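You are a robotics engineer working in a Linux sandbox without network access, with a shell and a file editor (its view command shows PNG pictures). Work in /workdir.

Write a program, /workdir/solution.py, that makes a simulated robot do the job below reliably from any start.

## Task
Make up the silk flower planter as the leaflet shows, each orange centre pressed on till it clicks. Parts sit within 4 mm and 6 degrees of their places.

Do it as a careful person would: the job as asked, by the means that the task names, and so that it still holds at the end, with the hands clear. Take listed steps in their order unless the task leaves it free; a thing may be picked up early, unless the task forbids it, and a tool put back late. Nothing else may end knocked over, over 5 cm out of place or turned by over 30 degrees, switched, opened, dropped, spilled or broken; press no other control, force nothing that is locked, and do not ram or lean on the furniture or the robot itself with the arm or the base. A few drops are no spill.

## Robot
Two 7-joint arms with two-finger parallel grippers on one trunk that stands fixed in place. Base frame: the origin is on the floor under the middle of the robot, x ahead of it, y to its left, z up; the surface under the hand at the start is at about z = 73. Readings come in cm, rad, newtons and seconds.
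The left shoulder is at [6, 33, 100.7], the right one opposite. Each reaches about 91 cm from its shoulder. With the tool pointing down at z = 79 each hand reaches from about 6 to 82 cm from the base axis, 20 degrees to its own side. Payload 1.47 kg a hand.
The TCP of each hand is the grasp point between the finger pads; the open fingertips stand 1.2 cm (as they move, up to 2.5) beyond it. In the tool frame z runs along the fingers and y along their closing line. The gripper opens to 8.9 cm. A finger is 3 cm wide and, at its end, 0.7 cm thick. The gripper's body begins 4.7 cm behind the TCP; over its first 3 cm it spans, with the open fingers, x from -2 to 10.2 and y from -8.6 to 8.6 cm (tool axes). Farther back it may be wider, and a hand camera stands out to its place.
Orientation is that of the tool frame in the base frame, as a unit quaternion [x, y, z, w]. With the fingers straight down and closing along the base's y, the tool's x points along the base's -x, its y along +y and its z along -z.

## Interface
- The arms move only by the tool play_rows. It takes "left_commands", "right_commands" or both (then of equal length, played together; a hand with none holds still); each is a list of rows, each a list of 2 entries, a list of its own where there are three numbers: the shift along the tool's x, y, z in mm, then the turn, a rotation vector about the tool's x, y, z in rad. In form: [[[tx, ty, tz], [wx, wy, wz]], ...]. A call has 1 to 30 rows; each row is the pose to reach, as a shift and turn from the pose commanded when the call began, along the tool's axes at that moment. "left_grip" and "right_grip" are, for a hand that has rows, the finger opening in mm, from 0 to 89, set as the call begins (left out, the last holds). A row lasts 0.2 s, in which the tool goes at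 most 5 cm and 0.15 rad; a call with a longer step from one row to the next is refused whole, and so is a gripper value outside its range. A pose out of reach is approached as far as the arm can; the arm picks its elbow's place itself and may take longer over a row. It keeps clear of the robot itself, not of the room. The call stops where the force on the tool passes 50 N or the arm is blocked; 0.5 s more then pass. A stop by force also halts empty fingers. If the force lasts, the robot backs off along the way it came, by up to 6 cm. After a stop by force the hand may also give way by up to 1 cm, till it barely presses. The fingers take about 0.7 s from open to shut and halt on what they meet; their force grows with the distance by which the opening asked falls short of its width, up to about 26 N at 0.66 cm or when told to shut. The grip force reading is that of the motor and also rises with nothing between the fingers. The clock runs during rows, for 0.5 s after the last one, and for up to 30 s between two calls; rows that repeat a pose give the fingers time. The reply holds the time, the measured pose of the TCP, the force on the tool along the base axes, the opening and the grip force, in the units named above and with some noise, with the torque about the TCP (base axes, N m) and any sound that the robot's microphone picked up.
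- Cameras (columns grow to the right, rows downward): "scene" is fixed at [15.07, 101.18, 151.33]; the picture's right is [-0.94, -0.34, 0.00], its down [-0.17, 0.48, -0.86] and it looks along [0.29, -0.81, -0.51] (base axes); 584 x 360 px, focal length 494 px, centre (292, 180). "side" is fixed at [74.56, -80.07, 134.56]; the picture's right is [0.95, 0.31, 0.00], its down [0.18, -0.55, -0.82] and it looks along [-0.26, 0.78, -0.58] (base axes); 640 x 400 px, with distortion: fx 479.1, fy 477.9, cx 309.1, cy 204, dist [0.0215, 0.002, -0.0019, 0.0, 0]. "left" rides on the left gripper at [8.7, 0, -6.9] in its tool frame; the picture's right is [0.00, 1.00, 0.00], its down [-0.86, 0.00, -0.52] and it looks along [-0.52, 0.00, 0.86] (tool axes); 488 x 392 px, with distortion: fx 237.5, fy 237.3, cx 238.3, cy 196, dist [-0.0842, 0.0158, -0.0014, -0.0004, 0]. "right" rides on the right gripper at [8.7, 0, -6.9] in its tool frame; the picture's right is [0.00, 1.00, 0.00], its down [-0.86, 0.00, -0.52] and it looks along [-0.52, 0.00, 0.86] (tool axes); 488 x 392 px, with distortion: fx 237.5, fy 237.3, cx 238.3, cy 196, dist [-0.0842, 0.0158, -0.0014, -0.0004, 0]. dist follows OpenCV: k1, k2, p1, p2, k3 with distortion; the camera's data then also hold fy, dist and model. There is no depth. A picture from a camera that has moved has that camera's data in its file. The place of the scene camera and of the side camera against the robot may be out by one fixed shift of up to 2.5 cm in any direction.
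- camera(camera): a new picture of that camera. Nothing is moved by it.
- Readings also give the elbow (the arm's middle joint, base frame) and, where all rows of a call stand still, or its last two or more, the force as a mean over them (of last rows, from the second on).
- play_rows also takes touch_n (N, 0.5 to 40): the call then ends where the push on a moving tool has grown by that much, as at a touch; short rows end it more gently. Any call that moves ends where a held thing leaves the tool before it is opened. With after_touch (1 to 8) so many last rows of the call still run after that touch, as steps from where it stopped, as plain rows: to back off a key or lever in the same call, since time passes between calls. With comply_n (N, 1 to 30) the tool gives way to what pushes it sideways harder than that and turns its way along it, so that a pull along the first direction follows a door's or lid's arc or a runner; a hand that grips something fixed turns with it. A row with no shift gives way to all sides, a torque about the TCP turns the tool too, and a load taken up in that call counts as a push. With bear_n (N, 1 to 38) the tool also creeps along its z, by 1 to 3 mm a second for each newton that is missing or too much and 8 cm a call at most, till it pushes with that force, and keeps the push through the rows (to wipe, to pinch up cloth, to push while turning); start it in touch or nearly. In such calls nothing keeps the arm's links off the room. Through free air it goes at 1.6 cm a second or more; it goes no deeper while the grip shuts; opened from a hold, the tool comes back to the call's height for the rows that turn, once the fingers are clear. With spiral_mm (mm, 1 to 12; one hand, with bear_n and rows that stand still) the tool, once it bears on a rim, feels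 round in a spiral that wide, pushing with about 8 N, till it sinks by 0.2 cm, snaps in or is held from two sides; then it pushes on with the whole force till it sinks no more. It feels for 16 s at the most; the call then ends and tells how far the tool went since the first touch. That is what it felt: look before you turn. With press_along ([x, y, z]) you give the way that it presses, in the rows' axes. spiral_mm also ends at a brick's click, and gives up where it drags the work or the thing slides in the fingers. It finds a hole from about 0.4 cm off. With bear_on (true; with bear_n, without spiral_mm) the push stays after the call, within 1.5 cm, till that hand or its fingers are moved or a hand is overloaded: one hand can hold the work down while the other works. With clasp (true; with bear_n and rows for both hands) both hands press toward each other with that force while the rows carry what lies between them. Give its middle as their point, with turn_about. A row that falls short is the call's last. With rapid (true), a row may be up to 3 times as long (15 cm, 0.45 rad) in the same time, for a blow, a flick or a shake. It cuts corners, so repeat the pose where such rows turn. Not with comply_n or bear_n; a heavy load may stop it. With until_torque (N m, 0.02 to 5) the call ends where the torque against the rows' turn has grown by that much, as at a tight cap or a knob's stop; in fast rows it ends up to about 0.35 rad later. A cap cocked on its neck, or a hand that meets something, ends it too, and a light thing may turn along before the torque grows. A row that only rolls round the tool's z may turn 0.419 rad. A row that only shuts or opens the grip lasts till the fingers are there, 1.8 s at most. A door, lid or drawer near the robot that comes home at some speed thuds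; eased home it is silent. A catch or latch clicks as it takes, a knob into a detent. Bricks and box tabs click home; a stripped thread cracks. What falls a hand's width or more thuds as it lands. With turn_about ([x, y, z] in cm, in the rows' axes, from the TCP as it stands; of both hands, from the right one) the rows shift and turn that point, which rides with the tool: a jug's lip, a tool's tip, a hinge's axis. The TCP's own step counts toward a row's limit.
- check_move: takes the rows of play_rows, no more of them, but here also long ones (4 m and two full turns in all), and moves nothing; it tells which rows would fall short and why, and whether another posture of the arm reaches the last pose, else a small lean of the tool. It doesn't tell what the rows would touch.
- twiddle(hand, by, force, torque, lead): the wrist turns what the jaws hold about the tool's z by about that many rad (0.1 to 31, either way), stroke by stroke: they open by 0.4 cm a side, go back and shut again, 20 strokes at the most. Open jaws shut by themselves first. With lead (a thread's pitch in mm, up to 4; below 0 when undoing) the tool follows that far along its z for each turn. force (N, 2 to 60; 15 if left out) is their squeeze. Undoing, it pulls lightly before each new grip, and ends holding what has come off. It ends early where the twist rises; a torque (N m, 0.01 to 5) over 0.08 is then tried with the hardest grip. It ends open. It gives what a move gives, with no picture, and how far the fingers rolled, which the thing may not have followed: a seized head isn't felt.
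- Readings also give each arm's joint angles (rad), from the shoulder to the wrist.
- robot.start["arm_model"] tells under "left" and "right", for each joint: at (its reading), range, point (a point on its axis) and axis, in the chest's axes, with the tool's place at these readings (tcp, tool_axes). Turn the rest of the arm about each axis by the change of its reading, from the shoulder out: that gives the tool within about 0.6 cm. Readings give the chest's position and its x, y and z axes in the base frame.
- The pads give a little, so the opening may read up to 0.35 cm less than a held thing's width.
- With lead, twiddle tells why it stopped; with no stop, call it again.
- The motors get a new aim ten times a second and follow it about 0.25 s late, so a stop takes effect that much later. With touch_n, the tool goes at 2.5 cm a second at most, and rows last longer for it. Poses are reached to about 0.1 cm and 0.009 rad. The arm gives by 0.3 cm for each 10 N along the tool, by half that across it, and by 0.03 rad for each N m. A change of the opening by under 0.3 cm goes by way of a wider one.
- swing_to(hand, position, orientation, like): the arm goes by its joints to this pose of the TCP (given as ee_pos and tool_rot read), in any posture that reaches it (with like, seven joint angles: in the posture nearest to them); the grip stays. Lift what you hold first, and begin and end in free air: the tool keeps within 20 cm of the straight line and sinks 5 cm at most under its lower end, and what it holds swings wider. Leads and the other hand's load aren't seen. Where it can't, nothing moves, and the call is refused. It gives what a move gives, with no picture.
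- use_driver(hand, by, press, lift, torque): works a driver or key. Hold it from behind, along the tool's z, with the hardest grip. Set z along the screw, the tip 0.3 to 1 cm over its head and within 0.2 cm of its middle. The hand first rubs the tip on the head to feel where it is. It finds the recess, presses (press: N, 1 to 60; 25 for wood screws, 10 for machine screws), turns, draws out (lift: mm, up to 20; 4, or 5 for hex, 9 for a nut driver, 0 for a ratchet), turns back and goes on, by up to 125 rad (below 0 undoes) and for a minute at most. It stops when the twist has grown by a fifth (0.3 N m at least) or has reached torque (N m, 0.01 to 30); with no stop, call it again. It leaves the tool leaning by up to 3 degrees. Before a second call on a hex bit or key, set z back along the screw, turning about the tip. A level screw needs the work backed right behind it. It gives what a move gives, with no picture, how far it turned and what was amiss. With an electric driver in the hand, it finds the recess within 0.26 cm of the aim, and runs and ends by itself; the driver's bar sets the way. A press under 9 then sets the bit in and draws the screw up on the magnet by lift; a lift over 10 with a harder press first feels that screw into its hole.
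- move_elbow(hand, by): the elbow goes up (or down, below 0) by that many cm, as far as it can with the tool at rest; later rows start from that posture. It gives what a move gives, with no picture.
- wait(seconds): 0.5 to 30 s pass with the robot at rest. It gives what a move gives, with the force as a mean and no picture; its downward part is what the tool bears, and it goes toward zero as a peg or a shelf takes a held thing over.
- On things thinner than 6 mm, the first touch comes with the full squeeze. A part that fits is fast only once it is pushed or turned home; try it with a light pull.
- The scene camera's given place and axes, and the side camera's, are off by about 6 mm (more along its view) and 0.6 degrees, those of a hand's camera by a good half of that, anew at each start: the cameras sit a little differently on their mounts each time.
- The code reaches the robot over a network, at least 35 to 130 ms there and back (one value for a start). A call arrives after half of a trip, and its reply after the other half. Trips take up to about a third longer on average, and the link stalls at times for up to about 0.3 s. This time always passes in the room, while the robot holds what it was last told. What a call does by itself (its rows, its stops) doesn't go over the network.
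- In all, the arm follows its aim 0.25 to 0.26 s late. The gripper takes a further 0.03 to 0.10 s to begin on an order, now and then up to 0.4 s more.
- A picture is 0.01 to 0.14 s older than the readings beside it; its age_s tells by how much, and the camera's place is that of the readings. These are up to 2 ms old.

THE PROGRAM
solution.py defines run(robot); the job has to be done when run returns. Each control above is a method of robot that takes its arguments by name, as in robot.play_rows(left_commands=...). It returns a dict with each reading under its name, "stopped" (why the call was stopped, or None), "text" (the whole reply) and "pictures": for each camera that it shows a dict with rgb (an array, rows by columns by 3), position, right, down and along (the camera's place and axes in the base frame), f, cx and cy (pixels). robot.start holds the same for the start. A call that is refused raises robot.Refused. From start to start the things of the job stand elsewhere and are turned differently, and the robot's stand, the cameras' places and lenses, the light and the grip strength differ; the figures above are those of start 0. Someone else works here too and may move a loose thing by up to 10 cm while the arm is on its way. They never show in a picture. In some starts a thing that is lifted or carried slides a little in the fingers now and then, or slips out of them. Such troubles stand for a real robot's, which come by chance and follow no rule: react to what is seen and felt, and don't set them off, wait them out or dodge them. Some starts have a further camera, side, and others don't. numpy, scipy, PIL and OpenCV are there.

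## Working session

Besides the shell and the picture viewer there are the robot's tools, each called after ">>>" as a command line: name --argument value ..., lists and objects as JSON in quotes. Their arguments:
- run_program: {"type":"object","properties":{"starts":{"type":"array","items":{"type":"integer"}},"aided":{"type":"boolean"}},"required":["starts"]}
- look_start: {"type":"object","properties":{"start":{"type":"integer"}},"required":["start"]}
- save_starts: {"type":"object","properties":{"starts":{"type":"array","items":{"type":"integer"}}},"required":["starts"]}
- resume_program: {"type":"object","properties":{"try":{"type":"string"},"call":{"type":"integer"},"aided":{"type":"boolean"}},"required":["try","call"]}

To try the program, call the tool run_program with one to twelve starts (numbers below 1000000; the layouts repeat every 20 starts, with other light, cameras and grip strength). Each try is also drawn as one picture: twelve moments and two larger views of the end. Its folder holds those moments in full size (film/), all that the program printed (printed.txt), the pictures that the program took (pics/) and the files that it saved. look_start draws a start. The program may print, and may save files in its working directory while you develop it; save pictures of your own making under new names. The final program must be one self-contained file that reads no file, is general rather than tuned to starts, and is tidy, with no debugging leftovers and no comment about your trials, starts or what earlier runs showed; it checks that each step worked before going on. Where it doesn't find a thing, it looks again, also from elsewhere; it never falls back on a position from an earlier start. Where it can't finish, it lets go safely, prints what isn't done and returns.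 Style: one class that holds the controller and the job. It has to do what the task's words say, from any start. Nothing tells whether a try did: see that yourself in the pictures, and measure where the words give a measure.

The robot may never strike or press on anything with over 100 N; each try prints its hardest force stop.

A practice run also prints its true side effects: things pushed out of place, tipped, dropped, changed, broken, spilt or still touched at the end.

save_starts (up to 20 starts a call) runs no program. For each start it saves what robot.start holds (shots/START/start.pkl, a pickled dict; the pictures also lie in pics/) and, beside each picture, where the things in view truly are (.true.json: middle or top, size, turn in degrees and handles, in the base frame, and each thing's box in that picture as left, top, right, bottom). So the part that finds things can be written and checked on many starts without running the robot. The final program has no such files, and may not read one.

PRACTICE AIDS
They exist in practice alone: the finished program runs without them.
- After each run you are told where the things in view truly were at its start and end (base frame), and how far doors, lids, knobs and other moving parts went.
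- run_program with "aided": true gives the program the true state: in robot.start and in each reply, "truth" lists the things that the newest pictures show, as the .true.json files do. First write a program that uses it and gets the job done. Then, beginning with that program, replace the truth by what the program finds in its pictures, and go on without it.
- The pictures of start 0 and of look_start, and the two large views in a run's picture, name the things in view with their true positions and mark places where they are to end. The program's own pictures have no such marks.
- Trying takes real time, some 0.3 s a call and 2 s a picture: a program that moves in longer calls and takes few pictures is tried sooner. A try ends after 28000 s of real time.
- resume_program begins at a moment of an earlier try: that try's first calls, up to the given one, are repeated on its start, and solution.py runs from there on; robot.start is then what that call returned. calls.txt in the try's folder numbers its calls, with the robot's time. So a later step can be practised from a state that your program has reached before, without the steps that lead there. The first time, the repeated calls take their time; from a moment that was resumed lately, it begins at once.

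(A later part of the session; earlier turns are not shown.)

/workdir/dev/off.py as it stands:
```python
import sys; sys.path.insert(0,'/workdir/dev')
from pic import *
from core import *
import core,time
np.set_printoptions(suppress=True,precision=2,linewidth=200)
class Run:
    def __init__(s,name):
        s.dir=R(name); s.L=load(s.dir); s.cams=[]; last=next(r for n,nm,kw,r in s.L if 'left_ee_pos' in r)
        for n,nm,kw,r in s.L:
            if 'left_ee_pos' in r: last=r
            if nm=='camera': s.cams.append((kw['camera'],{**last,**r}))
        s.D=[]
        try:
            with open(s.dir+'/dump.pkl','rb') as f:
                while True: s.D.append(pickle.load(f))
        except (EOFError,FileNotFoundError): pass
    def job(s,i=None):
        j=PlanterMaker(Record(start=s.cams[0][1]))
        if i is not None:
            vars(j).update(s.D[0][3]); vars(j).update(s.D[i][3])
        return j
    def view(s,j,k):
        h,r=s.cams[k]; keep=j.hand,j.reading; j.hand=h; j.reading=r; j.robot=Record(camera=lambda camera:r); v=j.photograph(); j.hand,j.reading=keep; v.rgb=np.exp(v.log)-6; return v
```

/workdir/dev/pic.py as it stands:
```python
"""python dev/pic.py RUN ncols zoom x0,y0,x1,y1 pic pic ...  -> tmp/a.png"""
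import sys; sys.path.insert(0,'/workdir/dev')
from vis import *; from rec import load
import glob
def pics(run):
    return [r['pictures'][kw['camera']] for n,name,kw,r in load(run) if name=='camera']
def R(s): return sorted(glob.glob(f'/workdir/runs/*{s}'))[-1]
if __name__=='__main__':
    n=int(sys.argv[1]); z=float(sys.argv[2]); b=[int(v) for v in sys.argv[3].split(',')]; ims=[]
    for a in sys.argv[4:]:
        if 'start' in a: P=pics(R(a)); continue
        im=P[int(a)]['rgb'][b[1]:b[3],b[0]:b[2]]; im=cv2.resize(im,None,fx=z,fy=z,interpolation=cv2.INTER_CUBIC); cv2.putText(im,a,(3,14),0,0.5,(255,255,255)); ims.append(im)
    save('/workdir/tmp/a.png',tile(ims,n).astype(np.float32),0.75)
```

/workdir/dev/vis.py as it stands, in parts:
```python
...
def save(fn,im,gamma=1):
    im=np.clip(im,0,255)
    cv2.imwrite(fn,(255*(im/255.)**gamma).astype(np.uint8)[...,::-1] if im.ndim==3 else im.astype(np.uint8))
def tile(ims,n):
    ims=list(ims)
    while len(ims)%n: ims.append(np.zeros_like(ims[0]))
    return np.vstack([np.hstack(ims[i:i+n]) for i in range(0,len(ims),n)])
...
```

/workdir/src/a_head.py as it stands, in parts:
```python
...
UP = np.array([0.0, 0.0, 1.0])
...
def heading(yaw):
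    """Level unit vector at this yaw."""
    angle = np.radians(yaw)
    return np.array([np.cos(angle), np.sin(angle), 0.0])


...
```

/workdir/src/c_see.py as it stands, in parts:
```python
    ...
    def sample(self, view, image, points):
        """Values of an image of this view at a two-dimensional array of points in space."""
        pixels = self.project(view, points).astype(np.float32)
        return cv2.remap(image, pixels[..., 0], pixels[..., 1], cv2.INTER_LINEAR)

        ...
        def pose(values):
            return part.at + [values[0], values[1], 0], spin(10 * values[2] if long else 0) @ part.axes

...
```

>>> run_program --starts '[66,87,21,178,203,224,245,268]' --aided true

```text
start 66: the program ran to its end; ended at 1168 s after 595 calls; force stops 0; side effects: none; picture: runs/014_start66/film.png
truly, at the start (base frame, cm): flower planter middle [54.3, 4.0, 75.4], turned -90.0 degrees; flower stem middle [51.0, 23.5, 80.0], turned -72.0 degrees; leaf pair middle [40.8, 11.4, 73.7], turned -179.0 degrees; flower calyx middle [40.3, 31.1, 73.5], turned 168.0 degrees; large pink petal cup middle [41.5, -2.2, 74.0], turned 160.0 degrees; small pink petal cup middle [62.9, -15.2, 74.0], turned 11.0 degrees; flower stem middle [54.6, 24.7, 80.0], turned -72.0 degrees; leaf pair middle [64.7, 25.5, 73.7], turned -89.0 degrees; flower calyx middle [32.7, 37.5, 73.5], turned 18.0 degrees; large yellow petal cup middle [51.9, -22.3, 74.0], turned 172.0 degrees; small yellow petal cup middle [34.0, 22.5, 74.0], turned -36.0 degrees; flower stem middle [58.2, 25.9, 80.0], turned -72.0 degrees; leaf pair middle [55.4, 35.1, 73.7], turned -18.0 degrees; flower calyx middle [41.4, 6.2, 73.5], turned 60.0 degrees; large purple petal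 cup middle [63.5, -4.4, 74.0], turned 0.0 degrees; small purple petal cup middle [30.8, 4.0, 74.0], turned -31.0 degrees
truly, at the end (base frame, cm): flower planter middle [54.3, 4.0, 75.4], turned -90.0 degrees; flower stem middle [55.1, 12.8, 81.0], turned -71.0 degrees; leaf pair middle [55.1, 4.0, 80.8], turned 90.0 degrees; flower calyx middle [55.1, 12.8, 84.6], turned 169.0 degrees; large pink petal cup middle [55.1, 12.9, 86.1], turned 129.0 degrees; small pink petal cup middle [55.1, 12.9, 86.9], turned 3.0 degrees; flower stem middle [55.1, 4.0, 81.0], turned -72.0 degrees; leaf pair middle [55.1, 12.9, 80.8], turned 91.0 degrees; flower calyx middle [55.1, 4.0, 84.6], turned -21.0 degrees; large yellow petal cup middle [55.1, 4.0, 86.1], turned 172.0 degrees; small yellow petal cup middle [55.1, 4.0, 86.9], turned -42.0 degrees; flower stem middle [55.1, -4.8, 81.0], turned -70.0 degrees; leaf pair middle [55.1, -4.9, 80.8], turned -89.0 degrees; flower calyx middle [55.1, -4.8, 84.6], turned 60.0 degrees; large purple petal cup middle [55.1, -4.8, 86.1], turned -8.0 degrees; small purple petal cup middle [55.1, -4.8, 86.9], turned -33.0 degrees
The planter is made up.

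start 87: the program ran to its end; ended at 933 s after 478 calls; force stops 0; side effects: none; picture: runs/014_start87/film.png
truly, at the start (base frame, cm): flower planter middle [66.7, -2.0, 75.4], turned 90.0 degrees; flower stem middle [59.6, 26.5, 80.0], turned -91.0 degrees; leaf pair middle [41.3, 35.9, 73.7], turned 34.0 degrees; flower calyx middle [57.2, 14.4, 73.5], turned -42.0 degrees; large pink petal cup middle [59.4, -22.0, 74.0], turned 127.0 degrees; small pink petal cup middle [46.0, -26.8, 74.0], turned 79.0 degrees; flower stem middle [63.4, 26.5, 80.0], turned -91.0 degrees; leaf pair middle [63.3, 35.9, 73.7], turned 19.0 degrees; flower calyx middle [49.9, 5.5, 73.5], turned 88.0 degrees; large yellow petal cup middle [52.0, -7.4, 74.0], turned -23.0 degrees; small yellow petal cup middle [41.4, 3.2, 74.0], turned -132.0 degrees; flower stem middle [67.2, 26.4, 80.0], turned -91.0 degrees; leaf pair middle [75.7, 32.1, 73.7], turned -51.0 degrees; flower calyx middle [51.3, 33.3, 73.5], turned 8.0 degrees; large purple petal cup middle [71.5, -24.6, 74.0], turned 63.0 degrees; small purple petal cup middle [41.2, -10.4, 74.0], turned -151.0 degrees
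truly, at the end (base frame, cm): flower planter middle [66.7, -2.0, 75.4], turned 90.0 degrees; flower stem middle [65.9, -10.8, 81.0], turned -113.0 degrees; leaf pair middle [65.9, -2.0, 80.8], turned 93.0 degrees; flower calyx middle [65.9, -2.0, 84.6], turned -43.0 degrees; large pink petal cup middle [66.0, -10.8, 86.1], turned 153.0 degrees; small pink petal cup middle [65.9, -10.8, 86.9], turned 101.0 degrees; flower stem middle [65.9, -2.0, 81.0], turned -95.0 degrees; leaf pair middle [65.9, -10.9, 80.8], turned 96.0 degrees; flower calyx middle [65.8, 6.8, 84.6], turned 68.0 degrees; large yellow petal cup middle [65.9, -2.0, 86.1], turned -54.0 degrees; small yellow petal cup middle [65.9, -1.9, 86.9], turned -132.0 degrees; flower stem middle [65.8, 6.8, 81.0], turned -89.0 degrees; leaf pair middle [65.8, 6.8, 80.8], turned -89.0 degrees; flower calyx middle [65.9, -10.9, 84.6], turned -74.0 degrees; large purple petal cup middle [65.9, 6.8, 86.1], turned 22.0 degrees; small purple petal cup middle [65.8, 6.8, 86.9], turned -149.0 degrees
The planter is made up.

start 21: the program ran to its end; ended at 862 s after 446 calls; force stops 0; side effects: none; picture: runs/014_start21/film.png
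truly, at the start (base frame, cm): flower planter middle [68.0, -5.0, 75.4], turned -96.0 degrees; flower stem middle [67.4, 14.7, 80.0], turned -100.0 degrees; leaf pair middle [79.4, 23.3, 73.7], turned 166.0 degrees; flower calyx middle [55.7, -8.3, 73.5], turned 115.0 degrees; large pink petal cup middle [68.1, -26.9, 74.0], turned -98.0 degrees; small pink petal cup middle [77.0, -23.3, 74.0], turned -162.0 degrees; flower stem middle [71.2, 14.0, 80.0], turned -100.0 degrees; leaf pair middle [67.0, 24.1, 73.7], turned -142.0 degrees; flower calyx middle [46.8, -19.8, 73.5], turned 118.0 degrees; large yellow petal cup middle [60.0, -33.4, 74.0], turned -88.0 degrees; small yellow petal cup middle [56.9, -18.3, 74.0], turned 21.0 degrees; flower stem middle [74.9, 13.4, 80.0], turned -100.0 degrees; leaf pair middle [49.5, 23.3, 73.7], turned -122.0 degrees; flower calyx middle [57.3, 27.7, 73.5], turned -129.0 degrees; large purple petal cup middle [81.1, -38.1, 74.0], turned 12.0 degrees; small purple petal cup middle [47.4, -30.9, 74.0], turned 65.0 degrees
truly, at the end (base frame, cm): flower planter middle [68.0, -5.0, 75.4], turned -96.0 degrees; flower stem middle [67.8, -13.8, 81.0], turned -128.0 degrees; leaf pair middle [69.7, 3.7, 80.8], turned 82.0 degrees; flower calyx middle [68.8, -5.1, 84.6], turned 142.0 degrees; large pink petal cup middle [69.8, 3.7, 86.1], turned 164.0 degrees; small pink petal cup middle [69.8, 3.7, 86.9], turned -143.0 degrees; flower stem middle [68.8, -5.0, 81.0], turned -110.0 degrees; leaf pair middle [67.8, -13.8, 80.8], turned 83.0 degrees; flower calyx middle [69.8, 3.7, 84.6], turned 111.0 degrees; large yellow petal cup middle [68.8, -5.0, 86.1], turned -150.0 degrees; small yellow petal cup middle [68.8, -5.0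, 86.9], turned 18.0 degrees; flower stem middle [69.8, 3.7, 81.0], turned -120.0 degrees; leaf pair middle [68.8, -5.1, 80.8], turned -98.0 degrees; flower calyx middle [67.8, -13.8, 84.6], turned 160.0 degrees; large purple petal cup middle [67.9, -13.8, 86.1], turned -28.0 degrees; small purple petal cup middle [67.8, -13.8, 86.9], turned 64.0 degrees
The planter is made up.

start 178: the program ran to its end; ended at 1033 s after 528 calls; force stops 0; side effects: none; picture: runs/014_start178/film.png
truly, at the start (base frame, cm): flower planter middle [63.8, -7.9, 75.4], turned -90.0 degrees; flower stem middle [59.1, 8.9, 80.0], turned -88.0 degrees; leaf pair middle [57.5, 19.6, 73.7], turned -60.0 degrees; flower calyx middle [85.3, 17.2, 73.5], turned 106.0 degrees; large pink petal cup middle [60.6, -28.6, 74.0], turned -1.0 degrees; small pink petal cup middle [49.5, -12.3, 74.0], turned 180.0 degrees; flower stem middle [62.9, 9.0, 80.0], turned -88.0 degrees; leaf pair middle [52.5, -5.2, 73.7], turned 143.0 degrees; flower calyx middle [41.6, 15.3, 73.5], turned -67.0 degrees; large yellow petal cup middle [36.9, -33.4, 74.0], turned -165.0 degrees; small yellow petal cup middle [39.2, -3.9, 74.0], turned -128.0 degrees; flower stem middle [66.7, 9.1, 80.0], turned -88.0 degrees; leaf pair middle [68.3, 14.5, 73.7], turned -2.0 degrees; flower calyx middle [36.7, -15.6, 73.5], turned -107.0 degrees; large purple petal cup middle [49.3, -33.9, 74.0], turned -84.0 degrees; small purple petal cup middle [64.4, -36.3, 74.0], turned -39.0 degrees
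truly, at the end (base frame, cm): flower planter middle [63.8, -7.9, 75.4], turned -90.0 degrees; leaf pair middle [64.7, 0.9, 80.8], turned -91.0 degrees; flower calyx middle [64.5, -7.9, 84.6], turned 47.0 degrees; large pink petal cup middle [64.7, 0.9, 86.1], turned 50.0 degrees; small pink petal cup middle [64.7, 0.9, 86.9], turned 177.0 degrees; flower stem middle [64.6, -16.7, 81.0], turned -76.0 degrees; leaf pair middle [64.6, -7.8, 80.8], turned 88.0 degrees; flower calyx middle [64.6, -16.7, 84.5], turned -108.0 degrees; large yellow petal cup middle [64.6, -7.9, 86.1], turned 165.0 degrees; small yellow petal cup middle [64.6, -7.9, 86.9], turned -132.0 degrees; flower stem middle [64.7, 0.9, 81.0], turned -86.0 degrees; leaf pair middle [64.6, -16.6, 80.8], turned 90.0 degrees; flower calyx middle [64.7, 0.9, 84.6], turned -108.0 degrees; large purple petal cup middle [64.6, -16.7, 86.1], turned -115.0 degrees; small purple petal cup middle [64.6, -16.7, 86.9], turned -42.0 degrees; bow pick middle [61.2, -12.3, 77.5], turned 90.0 degrees
The planter is made up.

start 203: the program ran to its end; ended at 598 s after 296 calls; force stops 0; side effects: none; picture: runs/014_start203/film.png
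truly, at the start (base frame, cm): flower planter middle [55.2, 9.6, 75.4], turned -88.0 degrees; flower stem middle [46.4, 30.9, 80.0], turned -97.0 degrees; leaf pair middle [48.4, 40.1, 73.7], turned -114.0 degrees; flower calyx middle [40.1, 20.7, 73.5], turned 124.0 degrees; large pink petal cup middle [45.3, -19.7, 74.0], turned -45.0 degrees; small pink petal cup middle [33.7, 7.8, 74.0], turned 5.0 degrees; flower stem middle [50.1, 30.5, 80.0], turned -97.0 degrees; leaf pair middle [37.6, 40.7, 73.7], turned 59.0 degrees; flower calyx middle [46.2, 3.7, 73.5], turned -154.0 degrees; large yellow petal cup middle [37.1, -1.0, 74.0], turned -47.0 degrees; small yellow petal cup middle [39.9, 8.6, 74.0], turned 79.0 degrees; flower stem middle [53.9, 30.0, 80.0], turned -97.0 degrees; leaf pair middle [41.7, 15.0, 73.7], turned -180.0 degrees; flower calyx middle [64.0, 12.8, 73.5], turned -126.0 degrees; large purple petal cup middle [55.7, -18.4, 74.0], turned -161.0 degrees; small purple petal cup middle [33.5, -15.0, 74.0], turned -157.0 degrees
truly, at the end (base frame, cm): flower planter middle [55.2, 9.6, 75.4], turned -88.0 degrees; flower stem middle [56.3, 0.9, 81.0], turned -98.0 degrees; leaf pair middle [55.7, 18.5, 80.8], turned 94.0 degrees; flower calyx middle [55.7, 18.5, 84.6], turned 131.0 degrees; large pink petal cup middle [45.3, -19.7, 74.0], turned -45.0 degrees; small pink petal cup middle [33.7, 7.8, 74.0], turned 5.0 degrees; flower stem middle [56.1, 9.6, 81.0], turned -86.0 degrees; leaf pair middle [56.3, 0.9, 80.8], turned 94.0 degrees; flower calyx middle [54.0, 9.3, 79.1], turned -137.0 degrees; large yellow petal cup middle [37.1, -1.0, 74.0], turned -47.0 degrees; small yellow petal cup middle [39.9, 8.6, 74.0], turned 79.0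 degrees; flower stem middle [55.7, 18.5, 81.0], turned -87.0 degrees; leaf pair middle [56.2, 9.7, 80.8], turned -71.0 degrees; flower calyx middle [44.0, 10.9, 73.5], turned 61.0 degrees; large purple petal cup middle [55.7, -18.4, 74.0], turned -161.0 degrees; small purple petal cup middle [33.5, -15.0, 74.0], turned -157.0 degrees
Not finished: the green calyx was lost.

start 224: the program ran to its end; ended at 22 s after 12 calls; force stops 0; side effects: none; picture: runs/014_start224/film.png
truly, at the start (base frame, cm): flower planter middle [67.8, 2.5, 75.4], turned -91.0 degrees; flower stem middle [62.4, 19.0, 80.0], turned -90.0 degrees; leaf pair middle [61.7, 28.9, 73.7], turned -111.0 degrees; flower calyx middle [55.2, 26.8, 73.5], turned 85.0 degrees; large pink petal cup middle [44.8, -29.5, 74.0], turned -113.0 degrees; small pink petal cup middle [53.0, -4.6, 74.0], turned 38.0 degrees; flower stem middle [66.2, 19.0, 80.0], turned -90.0 degrees; leaf pair middle [79.7, 29.8, 73.7], turned 121.0 degrees; flower calyx middle [48.8, 32.7, 73.5], turned 33.0 degrees; large yellow petal cup middle [43.2, -1.3, 74.0], turned -48.0 degrees; small yellow petal cup middle [53.6, -31.0, 74.0], turned 11.0 degrees; flower stem middle [70.0, 19.0, 80.0], turned -90.0 degrees; leaf pair middle [70.7, 29.3, 73.7], turned -80.0 degrees; flower calyx middle [53.0, 13.8, 73.5], turned -158.0 degrees; large purple petal cup middle [57.8, -21.5, 74.0], turned 179.0 degrees; small purple petal cup middle [57.1, -14.1, 74.0], turned -48.0 degrees
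truly, at the end (base frame, cm): flower planter middle [67.8, 2.5, 75.4], turned -91.0 degrees; flower stem middle [62.4, 19.0, 80.0], turned -90.0 degrees; leaf pair middle [61.7, 28.9, 73.7], turned -111.0 degrees; flower calyx middle [55.2, 26.8, 73.5], turned 85.0 degrees; large pink petal cup middle [44.8, -29.5, 74.0], turned -113.0 degrees; small pink petal cup middle [53.0, -4.6, 74.0], turned 38.0 degrees; flower stem middle [66.2, 19.0, 80.0], turned -90.0 degrees; leaf pair middle [79.7, 29.8, 73.7], turned 121.0 degrees; flower calyx middle [48.8, 32.7, 73.5], turned 33.0 degrees; large yellow petal cup middle [43.2, -1.3, 74.0], turned -48.0 degrees; small yellow petal cup middle [53.6, -31.0, 74.0], turned 11.0 degrees; flower stem middle [70.0, 19.0, 80.0], turned -90.0 degrees; leaf pair middle [70.7, 29.3, 73.7], turned -80.0 degrees; flower calyx middle [53.0, 13.8, 73.5], turned -158.0 degrees; large purple petal cup middle [57.8, -21.5, 74.0], turned 179.0 degrees; small purple petal cup middle [57.1, -14.1, 74.0], turned -48.0 degrees
Not finished: the planter was not found.

start 245: the program ran to its end; ended at 980 s after 513 calls; force stops 0; side effects: none; picture: runs/014_start245/film.png
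truly, at the start (base frame, cm): flower planter middle [59.8, -5.3, 75.4], turned -92.0 degrees; flower stem middle [55.0, 12.1, 80.0], turned -94.0 degrees; leaf pair middle [34.7, 1.5, 73.7], turned -19.0 degrees; flower calyx middle [45.4, 21.1, 73.5], turned 88.0 degrees; large pink petal cup middle [38.2, -12.0, 74.0], turned -8.0 degrees; small pink petal cup middle [46.2, -33.7, 74.0], turned -73.0 degrees; flower stem middle [58.8, 11.8, 80.0], turned -94.0 degrees; leaf pair middle [61.7, 24.4, 73.7], turned 20.0 degrees; flower calyx middle [36.9, 14.3, 73.5], turned 46.0 degrees; large yellow petal cup middle [59.2, -29.6, 74.0], turned -163.0 degrees; small yellow petal cup middle [36.7, -24.9, 74.0], turned 75.0 degrees; flower stem middle [62.6, 11.5, 80.0], turned -94.0 degrees; leaf pair middle [77.8, 24.8, 73.7], turned -122.0 degrees; flower calyx middle [43.7, 9.6, 73.5], turned 0.0 degrees; large purple petal cup middle [49.2, -8.8, 74.0], turned -33.0 degrees; small purple petal cup middle [65.2, -21.8, 74.0], turned -2.0 degrees
truly, at the end (base frame, cm): flower planter middle [59.8, -5.3, 75.4], turned -92.0 degrees; flower stem middle [61.0, 3.5, 81.0], turned -104.0 degrees; leaf pair middle [61.0, 3.5, 80.8], turned -90.0 degrees; flower calyx middle [61.0, 3.5, 84.6], turned 93.0 degrees; large pink petal cup middle [60.9, 3.5, 86.1], turned -48.0 degrees; small pink petal cup middle [61.0, 3.5, 86.9], turned -75.0 degrees; flower stem middle [60.6, -5.3, 81.0], turned -99.0 degrees; leaf pair middle [60.4, -14.1, 80.8], turned -102.0 degrees; flower calyx middle [60.7, -5.3, 84.6], turned 47.0 degrees; large yellow petal cup middle [60.7, -5.3, 86.1], turned 166.0 degrees; small yellow petal cup middle [60.7, -5.3, 86.9], turned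 76.0 degrees; flower stem middle [60.3, -14.1, 81.0], turned -5.0 degrees; leaf pair middle [60.7, -5.3, 80.8], turned 91.0 degrees; flower calyx middle [60.3, -14.1, 84.6], turned 0.0 degrees; large purple petal cup middle [60.3, -14.1, 86.1], turned -81.0 degrees; small purple petal cup middle [60.4, -14.2, 86.9], turned -151.0 degrees
The planter is made up.

start 268: the program ran to its end; ended at 22 s after 12 calls; force stops 0; side effects: none; picture: runs/014_start268/film.png
truly, at the start (base frame, cm): flower planter middle [65.1, -10.0, 75.4], turned -92.0 degrees; flower stem middle [63.5, 8.6, 80.0], turned -97.0 degrees; leaf pair middle [75.5, 19.7, 73.7], turned 170.0 degrees; flower calyx middle [39.4, -17.6, 73.5], turned -145.0 degrees; large pink petal cup middle [72.3, -39.7, 74.0], turned -1.0 degrees; small pink petal cup middle [45.0, -37.3, 74.0], turned -97.0 degrees; flower stem middle [67.2, 8.1, 80.0], turned -97.0 degrees; leaf pair middle [46.3, 22.6, 73.7], turned -16.0 degrees; flower calyx middle [42.0, -7.9, 73.5], turned 137.0 degrees; large yellow petal cup middle [62.5, -29.9, 74.0], turned -66.0 degrees; small yellow petal cup middle [52.6, -17.2, 74.0], turned 25.0 degrees; flower stem middle [71.0, 7.6, 80.0], turned -97.0 degrees; leaf pair middle [51.9, -3.9, 73.7], turned 123.0 degrees; flower calyx middle [44.3, 0.3, 73.5], turned 61.0 degrees; large purple petal cup middle [72.1, -30.2, 74.0], turned 132.0 degrees; small purple petal cup middle [50.2, -29.7, 74.0], turned -6.0 degrees
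truly, at the end (base frame, cm): flower planter middle [65.1, -10.0, 75.4], turned -92.0 degrees; flower stem middle [63.5, 8.6, 80.0], turned -97.0 degrees; leaf pair middle [75.5, 19.7, 73.7], turned 170.0 degrees; flower calyx middle [39.4, -17.6, 73.5], turned -145.0 degrees; large pink petal cup middle [72.3, -39.7, 74.0], turned -1.0 degrees; small pink petal cup middle [45.0, -37.3, 74.0], turned -97.0 degrees; flower stem middle [67.2, 8.1, 80.0], turned -97.0 degrees; leaf pair middle [46.3, 22.6, 73.7], turned -16.0 degrees; flower calyx middle [42.0, -7.9, 73.5], turned 137.0 degrees; large yellow petal cup middle [62.5, -29.9, 74.0], turned -66.0 degrees; small yellow petal cup middle [52.6, -17.2, 74.0], turned 25.0 degrees; flower stem middle [71.0, 7.6, 80.0], turned -97.0 degrees; leaf pair middle [51.9, -3.9, 73.7], turned 123.0 degrees; flower calyx middle [44.3, 0.3, 73.5], turned 61.0 degrees; large purple petal cup middle [72.1, -30.2, 74.0], turned 132.0 degrees; small purple petal cup middle [50.2, -29.7, 74.0], turned -6.0 degrees
Not finished: the planter was not found.
```

```bash
cd /workdir; cat > dev/summ.py <<'E'
import sys,re,glob
import numpy as np
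def vec(l): return np.array([float(x) for x in re.search(r'\[([^\]]*)\]',l).group(1).split()])
for run in sorted(sum([glob.glob('/workdir/runs/'+a+'*') for a in sys.argv[1:]],[])):
    print('==',run[14:]); L=open(run+'/log.txt').read().split('\n'); blocks=[]; pic=call=''
    for l in L:
        if l.startswith('  #'):
            call=l.split()[0]
            if ' pic' in l: pic=l.split()[1]
            if 'stopped' in l and 'touch' not in l.split('stopped')[1][:45] and blocks: blocks[-1].append(('  STOP '+l[l.index('stopped'):][:150],call,pic))
            continue
        if l.startswith(('PLAN','CLEAR')): blocks.append([])
        if blocks: blocks[-1].append((l,call,pic))
    for b in blocks:
        notes=[]; closed=None; pr=[l for l,_,_ in b if 'probe' in l]
        for l,c,p in b[1:]:
            t=l.split()
            if not t: continue
            if t[0]=='peek':
                v=vec(l); rest=l.split(']')[1].split(); ya,ov,w=float(rest[0]),float(rest[1]),float(rest[3])
                if t[1]=='closed': closed=v,ya,ov,w
                elif t[1] in('hover','down') and t[2]!='stem' and (np.abs(v-closed[0]).max()>0.2 or abs(ya-closed[1])>2 or abs(w-closed[3])>0.08): notes.append(f'SLID? {p} {(v-closed[0])[:2].round(2)} {ya-closed[1]:.1f} ov {closed[2]}>{ov} w {closed[3]}>{w}')
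                if t[1]=='closed' and (np.abs(v).max()>0.25 or abs(ya)>2.5) and t[2]!='stem': notes.append(f'closed {p} {v[:2]} {ya} w{w}')
            elif t[0] in('DROPPED','REFIND','BAD','NOT','NO','STOP') or t[0].isupper() and t[0]!='TRUE': notes.append(c+' '+p+' '+l.strip()[:170])
        if len(pr)>1: notes.append(f'{len(pr)} probes: '+' '.join(re.search(r'foot (\[.*\])',l).group(1).replace('  ',' ')+re.search(r'entry (\S+)',l).group(1) for l in pr[-6:]))
        if notes: print(b[0][1],b[0][0][:70],'|',' | '.join(notes))
E
python dev/summ.py 014
```

```text
== 014_start178
#118 PLAN leaf yellow [52.5 -5.2 73. ] right 0 0 True 2.9 | SLID? pic48 [-0.28 -0.03] 0.1 ov 0.85>0.68 w 1.84>1.84 | 9 probes: [0.22 0.23]-3.49 [0.1 0.21]-3.49 [-0.17 0.07]-3.5 [ 0.1 -0.2]-3.49 [-0.05 0.43]-3.46 [-0.21 -0.29]-7.15
#215 PLAN calyx pink [ 36.7 -15.7  73. ] left 0 0 True 0.3 | SLID? pic69 [-0.2   0.56] 0.0 ov 0.72>0.52 w 3.23>3.23
#232 PLAN calyx purple [41.6 15.3 73. ] right 0 0 True 0.3 | #242 pic73 STOP stopped in row 8 (right hand): the held thing left the tool; the commanded pose is now the measured one | #243 pic73 DROPPED calyx [51.   2.  82.1] | #249 pic76 REFIND calyx [51.  2. 73.] [([46.0, 7.8, 73.0], 0.75), ([65.7, -14.5, 73.0], 0.42), ([80.1, -0.1, 73.0], 0.39), ([79.4, -0.9, 73.0], 0.37), ([64.9, -18.6, 73.0], 0.33), (
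#249 PLAN calyx purple [46.   7.8 73. ] right 0 0 True 0.4 | 5 probes: [-0.01 0.06]-0.15 [ 0.13 -0.2 ]-0.16 [0.08 0.05]-0.18 [-0.02 -0.09]-0.16 [-0.38 0.07]-3.58
#297 PLAN large pink [ 60.7 -28.6  73. ] right 0 0 True 1.0 | SLID? pic91 [0.05 0.02] 0.0 ov 0.84>0.83 w 5.57>5.43
#346 PLAN small pink [ 49.5 -12.3  73. ] left 0 0 True 0.3 | closed pic105 [0.26 0.11] 0.0 w3.81 | SLID? pic106 [-0.26  0.  ] 0.0 ov 0.77>0.82 w 3.81>3.81
#393 PLAN centre pink [45.2  3.5 73. ] left 0 0 True 0.4 | #406 pic122 REFIND centre [45.1  3.5 73. ] [([45.1, 3.5, 73.0], 0.79)]
#406 PLAN centre purple [ 47.3 -19.   73. ] right 0 0 True 0.3 | closed pic125 [-0.18  1.23] 0.0 w1.63 | SLID? pic126 [ 0.02 -1.04] 0.0 ov 0.12>0.49 w 1.63>1.63
#422 PLAN centre pink [45.1  3.5 73. ] left 0 0 True 0.4 | #435 pic132 REFIND centre [45.1  3.5 73. ] [([45.1, 3.5, 73.0], 0.78)]
#435 PLAN centre yellow [45.1  3.5 73. ] right 0 0 True 0.3 | closed pic135 [-0.02  1.37] 0.0 w1.61 | SLID? pic136 [-0.22 -1.16] 0.0 ov 0.07>0.52 w 1.61>1.61
#453 PLAN centre pink [ 34.8 -44.2  73. ] right 0 0 True 0.7 | closed pic140 [-0.22  0.32] 0.0 w1.54 | SLID? pic141 [-0.04 -0.41] 0.0 ov 0.45>0.57 w 1.54>1.54 | 15 probes: [ 0.5 -0.23]-0.09 [0.17 0.12]-0.69 [0.19 0.08]-0.7 [0.15 0.04]-0.69 [0.15 0.06]-0.7 [0.02 0.01]-0.71
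== 014_start203
#126 PLAN leaf yellow [41.7 14.9 73. ] left 0 0 True 2.6 | SLID? pic48 [-0.73  0.37] -1.5 ov 0.83>0.57 w 1.86>1.86
#143 PLAN leaf purple [37.6 40.7 73. ] left 0 0 True 2.7 | SLID? pic53 [-0.35  0.16] 0.1 ov 0.81>0.5 w 1.82>1.82
#161 PLAN leaf pink [48.4 40.1 73. ] left 8 0 True 5.0 | SLID? pic58 [-0.1  -0.05] -2.9 ov 0.8>0.39 w 1.85>1.85
#180 PLAN calyx pink [40.1 20.6 73. ] left 0 0 True 0.0 | SLID? pic63 [-0.11 -0.25] 0.0 ov 0.79>0.68 w 3.16>3.16
#197 PLAN calyx yellow [ 40.5 -10.6  73. ] left 0 0 True 0.0 | #206 pic67 DROPPED calyx [56.   9.7 91. ] | #206 pic67 REFIND calyx [56.   9.7 73. ] [] | #213 pic70 REFIND calyx [56.   9.7 73. ] [([44.0, 10.8, 73.0], 0.82), ([58.1, 0.2, 73.0], 0.42)]
#213 PLAN calyx yellow [46.2  3.7 73. ] left 0 0 True 0.1 | #287 pic76 NOT IN | #287 pic76 DROPPED calyx [55.7  9.2 87. ] | #287 pic76 REFIND calyx [55.7  9.2 73. ] [] | #294 pic79 REFIND calyx [55.7  9.2 73. ] [([73.6, -11.6, 73.0], 0.29)] | 21 probes: [-0.29 -0.48]-0.44 [-0.33 -0.49]-0.45 [-0.33 -0.53]-0.46 [-0.34 -0.52]-0.42 [-0.46 -0.55]-0.44 [-0.35 -0.47]-0.5
== 014_start21
#150 PLAN leaf pink [79.5 23.5 72.9] left -8 0 True 5.3 | SLID? pic57 [-0.21  0.19] 1.1 ov 0.82>0.73 w 2.02>2.02
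#181 PLAN leaf purple [49.4 10.5 72.9] right 0 0 True 2.1 | SLID? pic66 [0.15 0.06] 0.3 ov 0.85>0.84 w 2.14>1.91 | 16 probes: [-0.12 -0.18]-3.46 [ 0.14 -0.32]-3.45 [-0.18 0.07]-3.6 [-0.31 0.14]-3.5 [-0.32 -0.07]-3.47 [-0.11 0.03]-7.14
#317 PLAN large yellow [ 60.  -33.3  72.9] right -8 0 True 1.2 | 2 probes: [0.12 0.05]-0.04 [0.02 0.01]-2.47
#382 PLAN small purple [ 47.4 -30.8  72.9] right 0 0 True 0.0 | SLID? pic114 [0.27 0.  ] 0.0 ov 0.84>0.81 w 4.03>4.03
#397 PLAN centre pink [52.4  2.9 72.9] left 8 0 True 1.5 | closed pic118 [0.15 0.76] 0.0 w1.58 | SLID? pic119 [-0.27 -0.31] 0.0 ov 0.28>0.41 w 1.58>1.58
#429 PLAN centre purple [48.  -4.5 72.9] right 0 0 True 0.0 | closed pic128 [-0.23 -0.29] 0.0 w1.56
== 014_start224
== 014_start245
#52 CLEAR centre orange [68.3 -6.5 73. ] right 0 0 0.1 | closed pic27 [-0.09  1.11] 0.0 w1.6 | SLID? pic28 [-0.18 -0.92] 0.0 ov 0.04>0.55 w 1.6>1.6
#129 PLAN leaf yellow [34.6  1.5 73. ] right 0 0 True 1.5 | #141 pic53 REFIND leaf [34.7  1.5 73. ] [([39.6, -6.5, 73.0], 0.82), ([65.2, 1.7, 73.0], 0.41)]
#141 PLAN leaf purple [61.6 24.4 73. ] left -16 0 True 8.0 | SLID? pic57 [-0.32  0.  ] 1.3 ov 0.83>0.59 w 1.69>1.69
#160 PLAN leaf yellow [77.8 24.9 73. ] left -8 0 True 6.6 | SLID? pic62 [-0.23 -0.1 ] -1.4 ov 0.84>0.59 w 1.85>1.74 | 4 probes: [ 0.07 -0.06]-3.01 [-0.02 -0.09]-3.02 [ 0.  -0.02]-3.0 [ 0.04 -0.11]-7.0
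#218 PLAN calyx purple [45.3 21.1 73. ] right 0 0 True 0.3 | SLID? pic77 [ 0.31 -0.01] 0.0 ov 0.8>0.77 w 3.1>2.9 | #307 pic80 NOT IN | SLID? pic81 [ 0.32 -0.1 ] 0.0 ov 0.8>0.77 w 3.1>2.9 | 24 probes: [0.26 0.38]-0.93 [0.26 0.36]-0.92 [0.41 0.29]-0.94 [0.32 0.28]-0.94 [0.38 0.29]-0.93 [0.28 0.33]-0.95
#392 PLAN large purple [49.2 -8.8 73. ] right 0 0 True 0.3 | SLID? pic110 [-0.03 -0.13] 0.0 ov 0.84>0.83 w 5.59>5.38
#407 PLAN small purple [ 65.1 -21.8  73. ] right 8 0 True 3.4 | SLID? pic115 [-0.22  0.08] 0.0 ov 0.82>0.82 w 4.06>4.06 | 4 probes: [0.17 0.12]-0.02 [0.09 0.04]-0.04 [0.01 0.02]-0.03 [ 0.24 -0.19]-1.03
#434 PLAN small pink [ 46.1 -33.8  73. ] right 0 0 True 0.0 | SLID? pic121 [-0.38  0.3 ] 0.0 ov 0.8>0.67 w 4.0>4.0
#464 PLAN centre pink [ 35.2 -18.4  73. ] right 0 0 True 0.0 | closed pic130 [-0.26  0.32] 0.0 w1.55
#479 PLAN centre yellow [ 45.  -19.6  73. ] right 0 0 True 0.0 | closed pic135 [-0.26  0.19] 0.0 w1.58
#495 PLAN centre purple [ 56.3 -21.1  73. ] right 16 0 True 4.7 | closed pic140 [0.29 0.28] 0.0 w1.6 | SLID? pic141 [-0.43 -0.17] 0.0 ov 0.51>0.67 w 1.6>1.6
== 014_start268
== 014_start66
#64 CLEAR centre orange [63.7 15.8 73. ] left 0 0 0.0 | closed pic30 [-0.    1.15] 0.0 w1.61 | SLID? pic31 [-0.33 -0.48] 0.0 ov 0.05>0.29 w 1.61>1.61
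#141 PLAN leaf yellow [40.8 11.5 73. ] left 0 0 True 2.6 | #153 pic56 REFIND leaf [40.8 11.4 73. ] [([33.4, 17.8, 73.0], 0.81), ([58.0, 6.5, 73.0], 0.37)]
#201 PLAN leaf purple [36.  13.5 73. ] right 0 0 True 2.0 | 11 probes: [0.35 0.05]-3.39 [0.37 0.08]-3.38 [0.37 0.12]-3.38 [0.33 0.11]-3.4 [0.27 0.14]-3.39 [-0.13 -0.08]-7.12
#251 PLAN leaf pink [64.7 25.6 73. ] left -31 90 False 15.7 | SLID? pic80 [-0.11  0.21] 0.7 ov 0.85>0.83 w 8.38>8.38
#299 PLAN calyx yellow [32.7 37.5 73. ] left 0 0 True 0.2 | SLID? pic94 [-0.13  0.42] 0.0 ov 0.78>0.68 w 3.27>3.27
#363 PLAN large purple [33. -9. 73.] right 0 0 True 0.2 | 2 probes: [-0.06 0.08]-0.04 [0.1 0.03]-2.42
#429 PLAN centre pink [ 42. -12.  73.] right 0 0 True 0.3 | closed pic134 [0.02 1.16] 0.0 w1.59 | SLID? pic135 [-0.24 -0.99] 0.0 ov 0.02>0.59 w 1.59>1.55
#445 PLAN centre yellow [ 44.8 -18.4  73. ] left 0 0 True 0.3 | closed pic139 [-0.01  1.26] 0.0 w1.6 | SLID? pic140 [-0.26 -0.55] 0.0 ov 0.0>0.27 w 1.6>1.6
#462 PLAN centre purple [ 42.8 -23.2  73. ] left 0 0 True 0.0 | closed pic144 [0.   1.26] 0.0 w1.55 | SLID? pic145 [-0.29 -0.3 ] 0.0 ov 0.0>0.18 w 1.55>1.55 | #574 pic147 NOT IN | SLID? pic148 [-0.33 -0.55] 0.0 ov 0.0>0.31 w 1.55>1.55 | 24 probes: [ 0.43 -0.39]-0.68 [ 0.45 -0.09]-0.02 [ 0.28 -0.27]-0.68 [ 0.34 -0.27]-0.67 [ 0.29 -0.16]-0.68 [ 0.3 -0.2]-0.66
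#579 PLAN centre purple [39.1 -0.  73. ] left 0 0 True 0.0 | closed pic151 [-0.14  0.92] 0.0 w1.55 | SLID? pic152 [-0.12 -0.34] 0.0 ov 0.25>0.37 w 1.55>1.55
== 014_start87
#119 PLAN leaf yellow [41.3 36.  73. ] left -16 0 True 7.8 | closed pic48 [ 0.35 -0.06] -1.5 w1.67 | SLID? pic49 [-0.31  0.07] 0.9 ov 0.84>0.64 w 1.67>1.67 | #208 pic51 NOT IN | 24 probes: [-0.45 -0.51]-3.39 [0.42 0.37]-3.38 [0.17 0.48]-3.37 [ 0.29 -0.37]-3.41 [ 0.16 -0.79]-3.4 [-0.36 0.36]-3.37
#213 PLAN leaf yellow [47.9 15.  73. ] right 0 0 True 2.3 | SLID? pic56 [-0.44 -0.03] -0.7 ov 0.83>0.63 w 1.82>1.82
#253 PLAN leaf pink [63.3 36.  73. ] left 16 90 False 13.1 | #263 pic65 DROPPED leaf [48.  15.  74.3] | #269 pic68 REFIND leaf [48. 15. 73.] [([47.0, 14.8, 73.0], 0.83), ([72.6, 8.4, 73.0], 0.31)]
#303 PLAN calyx purple [49.9  5.6 73. ] left 0 0 True 0.4 | SLID? pic82 [-0.09  0.36] 0.0 ov 0.76>0.66 w 3.28>3.28
#383 PLAN small pink [ 46.  -26.7  73. ] right 8 0 True 1.2 | SLID? pic107 [0.08 0.04] 0.0 ov 0.81>0.8 w 4.07>3.87
#429 PLAN centre yellow [49.2 -0.8 73. ] right 0 0 True 0.7 | closed pic121 [-0.1   0.63] 0.0 w1.57 | SLID? pic122 [-0.11 -0.35] 0.0 ov 0.29>0.51 w 1.57>1.57
#445 PLAN centre purple [37.3 14.8 73. ] left 0 0 True 0.3 | closed pic126 [0.05 1.11] 0.0 w1.55 | SLID? pic127 [-0.18 -0.32] 0.0 ov 0.0>0.21 w 1.55>1.55
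#462 PLAN centre pink [58.4  0.2 73. ] left 24 0 True 3.2 | closed pic131 [0.23 0.43] 0.0 w1.58 | SLID? pic132 [-0.31 -0.24] 0.0 ov 0.5>0.57 w 1.58>1.58
```

```bash
cd /workdir; sed -n '/PLAN calyx yellow \[ 40.5/,$p' runs/014_start203/log.txt | grep -v -E "^  #[0-9]+ t[0-9]+ l n[0-9] .* w 3.2[0-9] +$" | cut -c1-175 | awk 'NR<48 || NR>88' | head -70; python dev/pic.py 4 0.8 0,0,488,392 014_start203 65 66 67 68 72 73 74 75 76 77 78 79
```

```text
PLAN calyx yellow [ 40.5 -10.6  73. ] left 0 0 True 0.0
  #198 t427 l n13 [41.33, -10.37, 81.74] F [0.8, 0.8, -0.3] w 5.03 {'left_grip': 50.0}  
  #199 pic65 left
  inspect calyx [-0.09 -0.01  0.  ] 0.0 0.81
  grasp [ 40.4 -10.6  75.6  20.    0.    0. ] 0.0
  #200 t428 l n4 [40.53, -10.52, 77.53] F [-0.9, 0.4, -0.6] w 4.65 {'left_grip': 46.5}  
  #201 t430 l n7 [40.6, -10.61, 75.58] F [0.0, 0.2, -0.7] w 4.65 {'touch_n': 5}  
  #202 pic66 left
  at grasp [-0.07  0.01  0.  ] 0.79 err [ 0.09 -0.02 -0.03]
  #203 t432 l n1 [40.56, -10.65, 75.63] F [0.0, -0.1, 1.4] w 3.26 {'left_grip': 0.0}  
  #204 pic67 left
  peek closed calyx [-0.14 -0.07  0.  ] 0.0 0.75 w 3.26
  setting [56.   9.6 86.7 20.   0.   0. ] 0.0
  #206 t437 l n13 [56.11, 9.66, 93.63] F [0.2, 0.1, 0.1] w 1.05   
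  DROPPED calyx [56.   9.7 91. ]
  REFIND calyx [56.   9.7 73. ] []
  #207 t441 l n12 [56.16, 30.02, 97.45] F [-0.1, 0.1, 0.4] w 8.88 {'left_grip': 89.0}  
  #208 pic68 left
  #209 t445 l n15 [46.15, 9.55, 94.93] F [0.2, -0.2, 0.7] w 8.88 {'left_grip': 89.0}  
  #210 pic69 left
  #211 t449 l n20 [50.87, -0.27, 95.05] F [-0.4, -0.1, 0.7] w 8.88 {'left_grip': 89.0}  
  #212 t452 l n8 [52.31, -3.28, 94.93] F [-0.4, 0.6, -0.5] w 8.88 {'left_grip': 89.0}  
  #213 pic70 left
  REFIND calyx [56.   9.7 73. ] [([44.0, 10.8, 73.0], 0.82), ([58.1, 0.2, 73.0], 0.42)]
PLAN calyx yellow [46.2  3.7 73. ] left 0 0 True 0.1
  #214 t456 l n6 [46.94, 3.69, 81.84] F [0.7, 0.2, 0.4] w 4.97 {'left_grip': 50.0}  
  #215 pic71 left
  inspect calyx [-0.03  0.02  0.  ] 0.0 0.82
  grasp [46.2  3.7 75.6 10.   0.   0. ] 0.1
  #216 t458 l n4 [46.37, 3.66, 77.62] F [-0.1, -0.2, -0.3] w 4.68 {'left_grip': 46.5}  
  #217 t460 l n7 [46.41, 3.62, 75.64] F [-1.0, 0.2, 0.8] w 4.68 {'touch_n': 5}  
  #218 pic72 left
  at grasp [-0.07  0.04  0.  ] 0.79 err [ 0.13 -0.03  0.03]
  #219 t461 l n1 [46.4, 3.62, 75.66] F [0.8, 0.0, 0.0] w 3.19 {'left_grip': 0.0}  
  #220 pic73 left
  peek closed calyx [-0.05  0.01  0.  ] 0.0 0.79 w 3.19
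  #221 t463 l n6 [46.29, 3.57, 78.52] F [0.3, 0.0, 0.2] w 3.19   
  setting [56.1  9.7 86.7 20.   0.   0. ] 0.0
  #222 t466 l n11 [56.11, 9.79, 93.67] F [0.0, 0.0, 0.3] w 3.19   
  #223 pic74 left
  peek hover calyx [-0.11 -0.04  0.  ] 0.0 0.72 w 3.19
  #224 t468 l n9 [56.15, 9.68, 90.64] F [0.0, -0.2, -0.2] w 3.19   
  #225 t471 l n30 [56.24, 9.67, 90.12] F [0.1, 0.7, 1.2] w 3.19 {'touch_n': 5} stopped in row 10 (left hand): touch;  
  probe [0. 0.] foot [0.05 0.04] over seat 3.36 over entry -0.04 
  #226 pic75 left
  peek miss calyx [ 0.   -0.04  0.  ] 0.0 0.61 w 3.19
  #227 t472 l n3 [56.21, 9.64, 90.61] F [-1.2, -0.3, 0.3] w 3.19   
  #258 t521 l n3 [55.76, 9.29, 90.32] F [0.9, 0.6, -0.9] w 2.89   
  #259 t522 l n2 [55.75, 9.29, 90.74] F [0.9, 0.8, 0.9] w 2.89   
  #260 t525 l n30 [55.85, 9.26, 89.78] F [0.4, -0.8, 0.6] w 2.89 {'touch_n': 5} stopped in row 12 (left hand): touch;  
  probe [-0.42 -0.35] foot [-0.34 -0.38] over seat 3.02 over entry -0.38 
  #261 t526 l n3 [55.82, 9.22, 90.26] F [0.2, -0.3, 0.5] w 2.89   
  #262 t527 l n2 [55.82, 9.24, 90.67] F [-0.9, -0.6, 0.0] w 2.89   
  #263 t530 l n30 [55.95, 9.24, 89.79] F [-0.5, 0.0, 0.5] w 2.89 {'touch_n': 5} stopped in row 11 (left hand): touch;  
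  probe [-0.42 -0.37] foot [-0.24 -0.4 ] over seat 3.03 over entry -0.37 
  #264 t532 l n3 [55.78, 9.23, 90.26] F [0.0, -0.5, 0.4] w 2.89   
  #265 t532 l n2 [55.85, 9.18, 90.65] F [0.4, -0.1, -0.8] w 2.89   
  #266 t536 l n30 [55.74, 9.29, 89.82] F [-0.1, -0.6, 1.8] w 2.89 {'touch_n': 5} stopped in row 12 (left hand): touch;  
  probe [-0.42 -0.4 ] foot [-0.44 -0.34] over seat 3.06 over entry -0.34 
  #267 t537 l n3 [55.78, 9.26, 90.35] F [-0.5, -0.1, -0.1] w 2.89   
  #268 t538 l n2 [55.76, 9.24, 90.66] F [0.3, 0.0, -0.6] w 2.89   
  #269 t540 l n30 [55.84, 9.2, 89.77] F [0.7, 0.7, 0.0] w 2.89 {'touch_n': 5} stopped in row 11 (left hand): touch;  
  probe [-0.4  -0.45] foot [-0.35 -0.43] over seat 3.01 over entry -0.39 
  #270 t542 l n3 [55.77, 9.27, 90.28] F [-0.3, 0.0, -0.5] w 2.89   
  #271 t543 l n2 [55.83, 9.23, 90.74] F [0.7, -1.1, -0.5] w 2.89   
  #272 t546 l n30 [55.9, 9.15, 89.72] F [0.7, -0.1, 1.1] w 2.89 {'touch_n': 5} stopped in row 11 (left hand): touch;  
  probe [-0.4  -0.45] foot [-0.29 -0.48] over seat 2.96 over entry -0.44 
  #273 t547 l n3 [55.86, 9.17, 90.24] F [0.7, 0.0, -0.8] w 2.89   
  #274 t548 l n3 [55.77, 9.22, 90.62] F [-0.2, 0.4, -0.1] w 2.89   
  #275 t551 l n30 [55.86, 9.14, 89.71] F [0.2, 0.5, -0.2] w 2.89 {'touch_n': 5} stopped in row 13 (left hand): touch;  
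```

View /workdir/tmp/a.png

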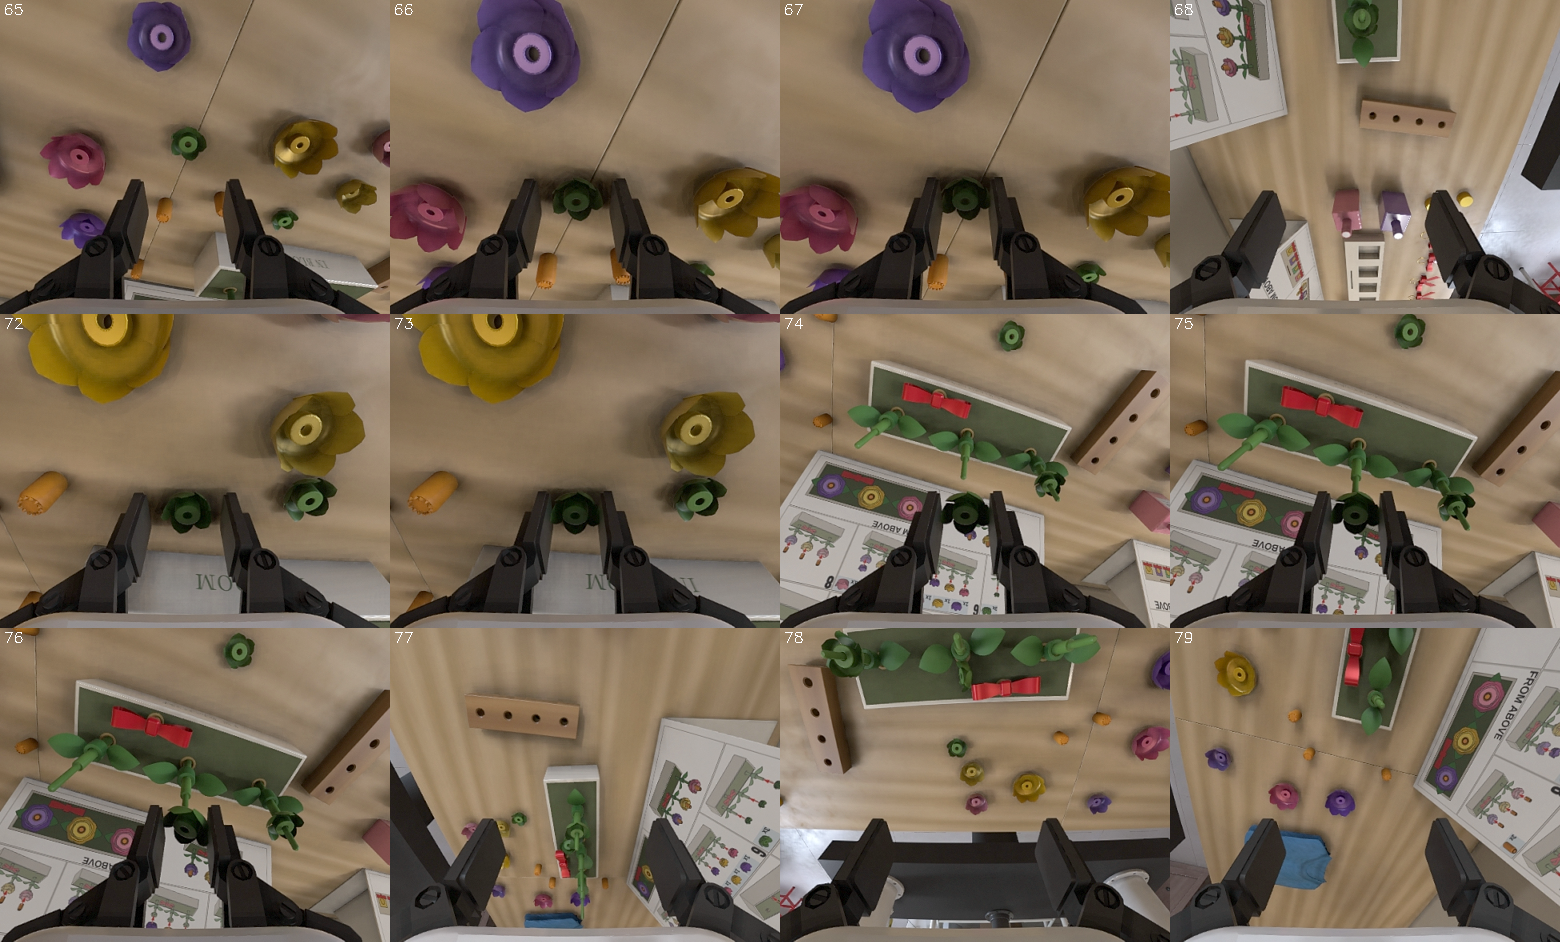

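```bash
cd /workdir; export OMP_NUM_THREADS=1 OPENBLAS_NUM_THREADS=1; cat > tmp/t16.py <<'E'
import sys; sys.path.insert(0,'/workdir/dev')
from off import *
# rectified hub crops
H={'leaf':1.25,'calyx':1.0,'large':0.8,'small':0.9,'centre':2.4}
ims=[]
for name in sys.argv[2:]:
    r=Run(name)
    for i,(tag,n,npic,st,kw) in enumerate(r.D):
        if tag in('closed','hover','miss','down') and kw['part'].kind==sys.argv[1]:
            j=r.job(i); v=r.view(j,npic-1); c=kw['copy']; yaw=j.pose[j.hand][3]
            a,b=np.meshgrid(np.arange(-2,2,0.04),np.arange(-2,2,0.04)); P=c.at+H[c.kind]*UP+b[...,None]*heading(yaw)+a[...,None]*heading(yaw+90)
            im=j.sample(v,v.rgb,P); im=255*(np.clip(im,0,None)/np.percentile(im[25:75,25:75],98))**0.7*0.85; im=np.clip(im,0,255); im[50,::4]=255; im[::4,50]=255
            im=np.ascontiguousarray(im); cv2.putText(im,f'{name[-3:]} {npic-1}{tag[0]}',(1,10),0,0.36,(255,255,0)); ims.append(im)
save('tmp/a.png',tile(ims,15))
E
python tmp/t16.py calyx 014_start66 014_start87 014_start21 014_start178 014_start203 014_start245; cp tmp/a.png tmp/b.png;  python tmp/t16.py leaf 014_start66 014_start87 014_start21 014_start178 014_start203 014_start245; python -c "
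import cv2,numpy as np; cv2.imwrite('tmp/a.png',np.vstack([cv2.imread('tmp/b.png'),cv2.imread('tmp/a.png')]))"
```

```text
(no output)
```

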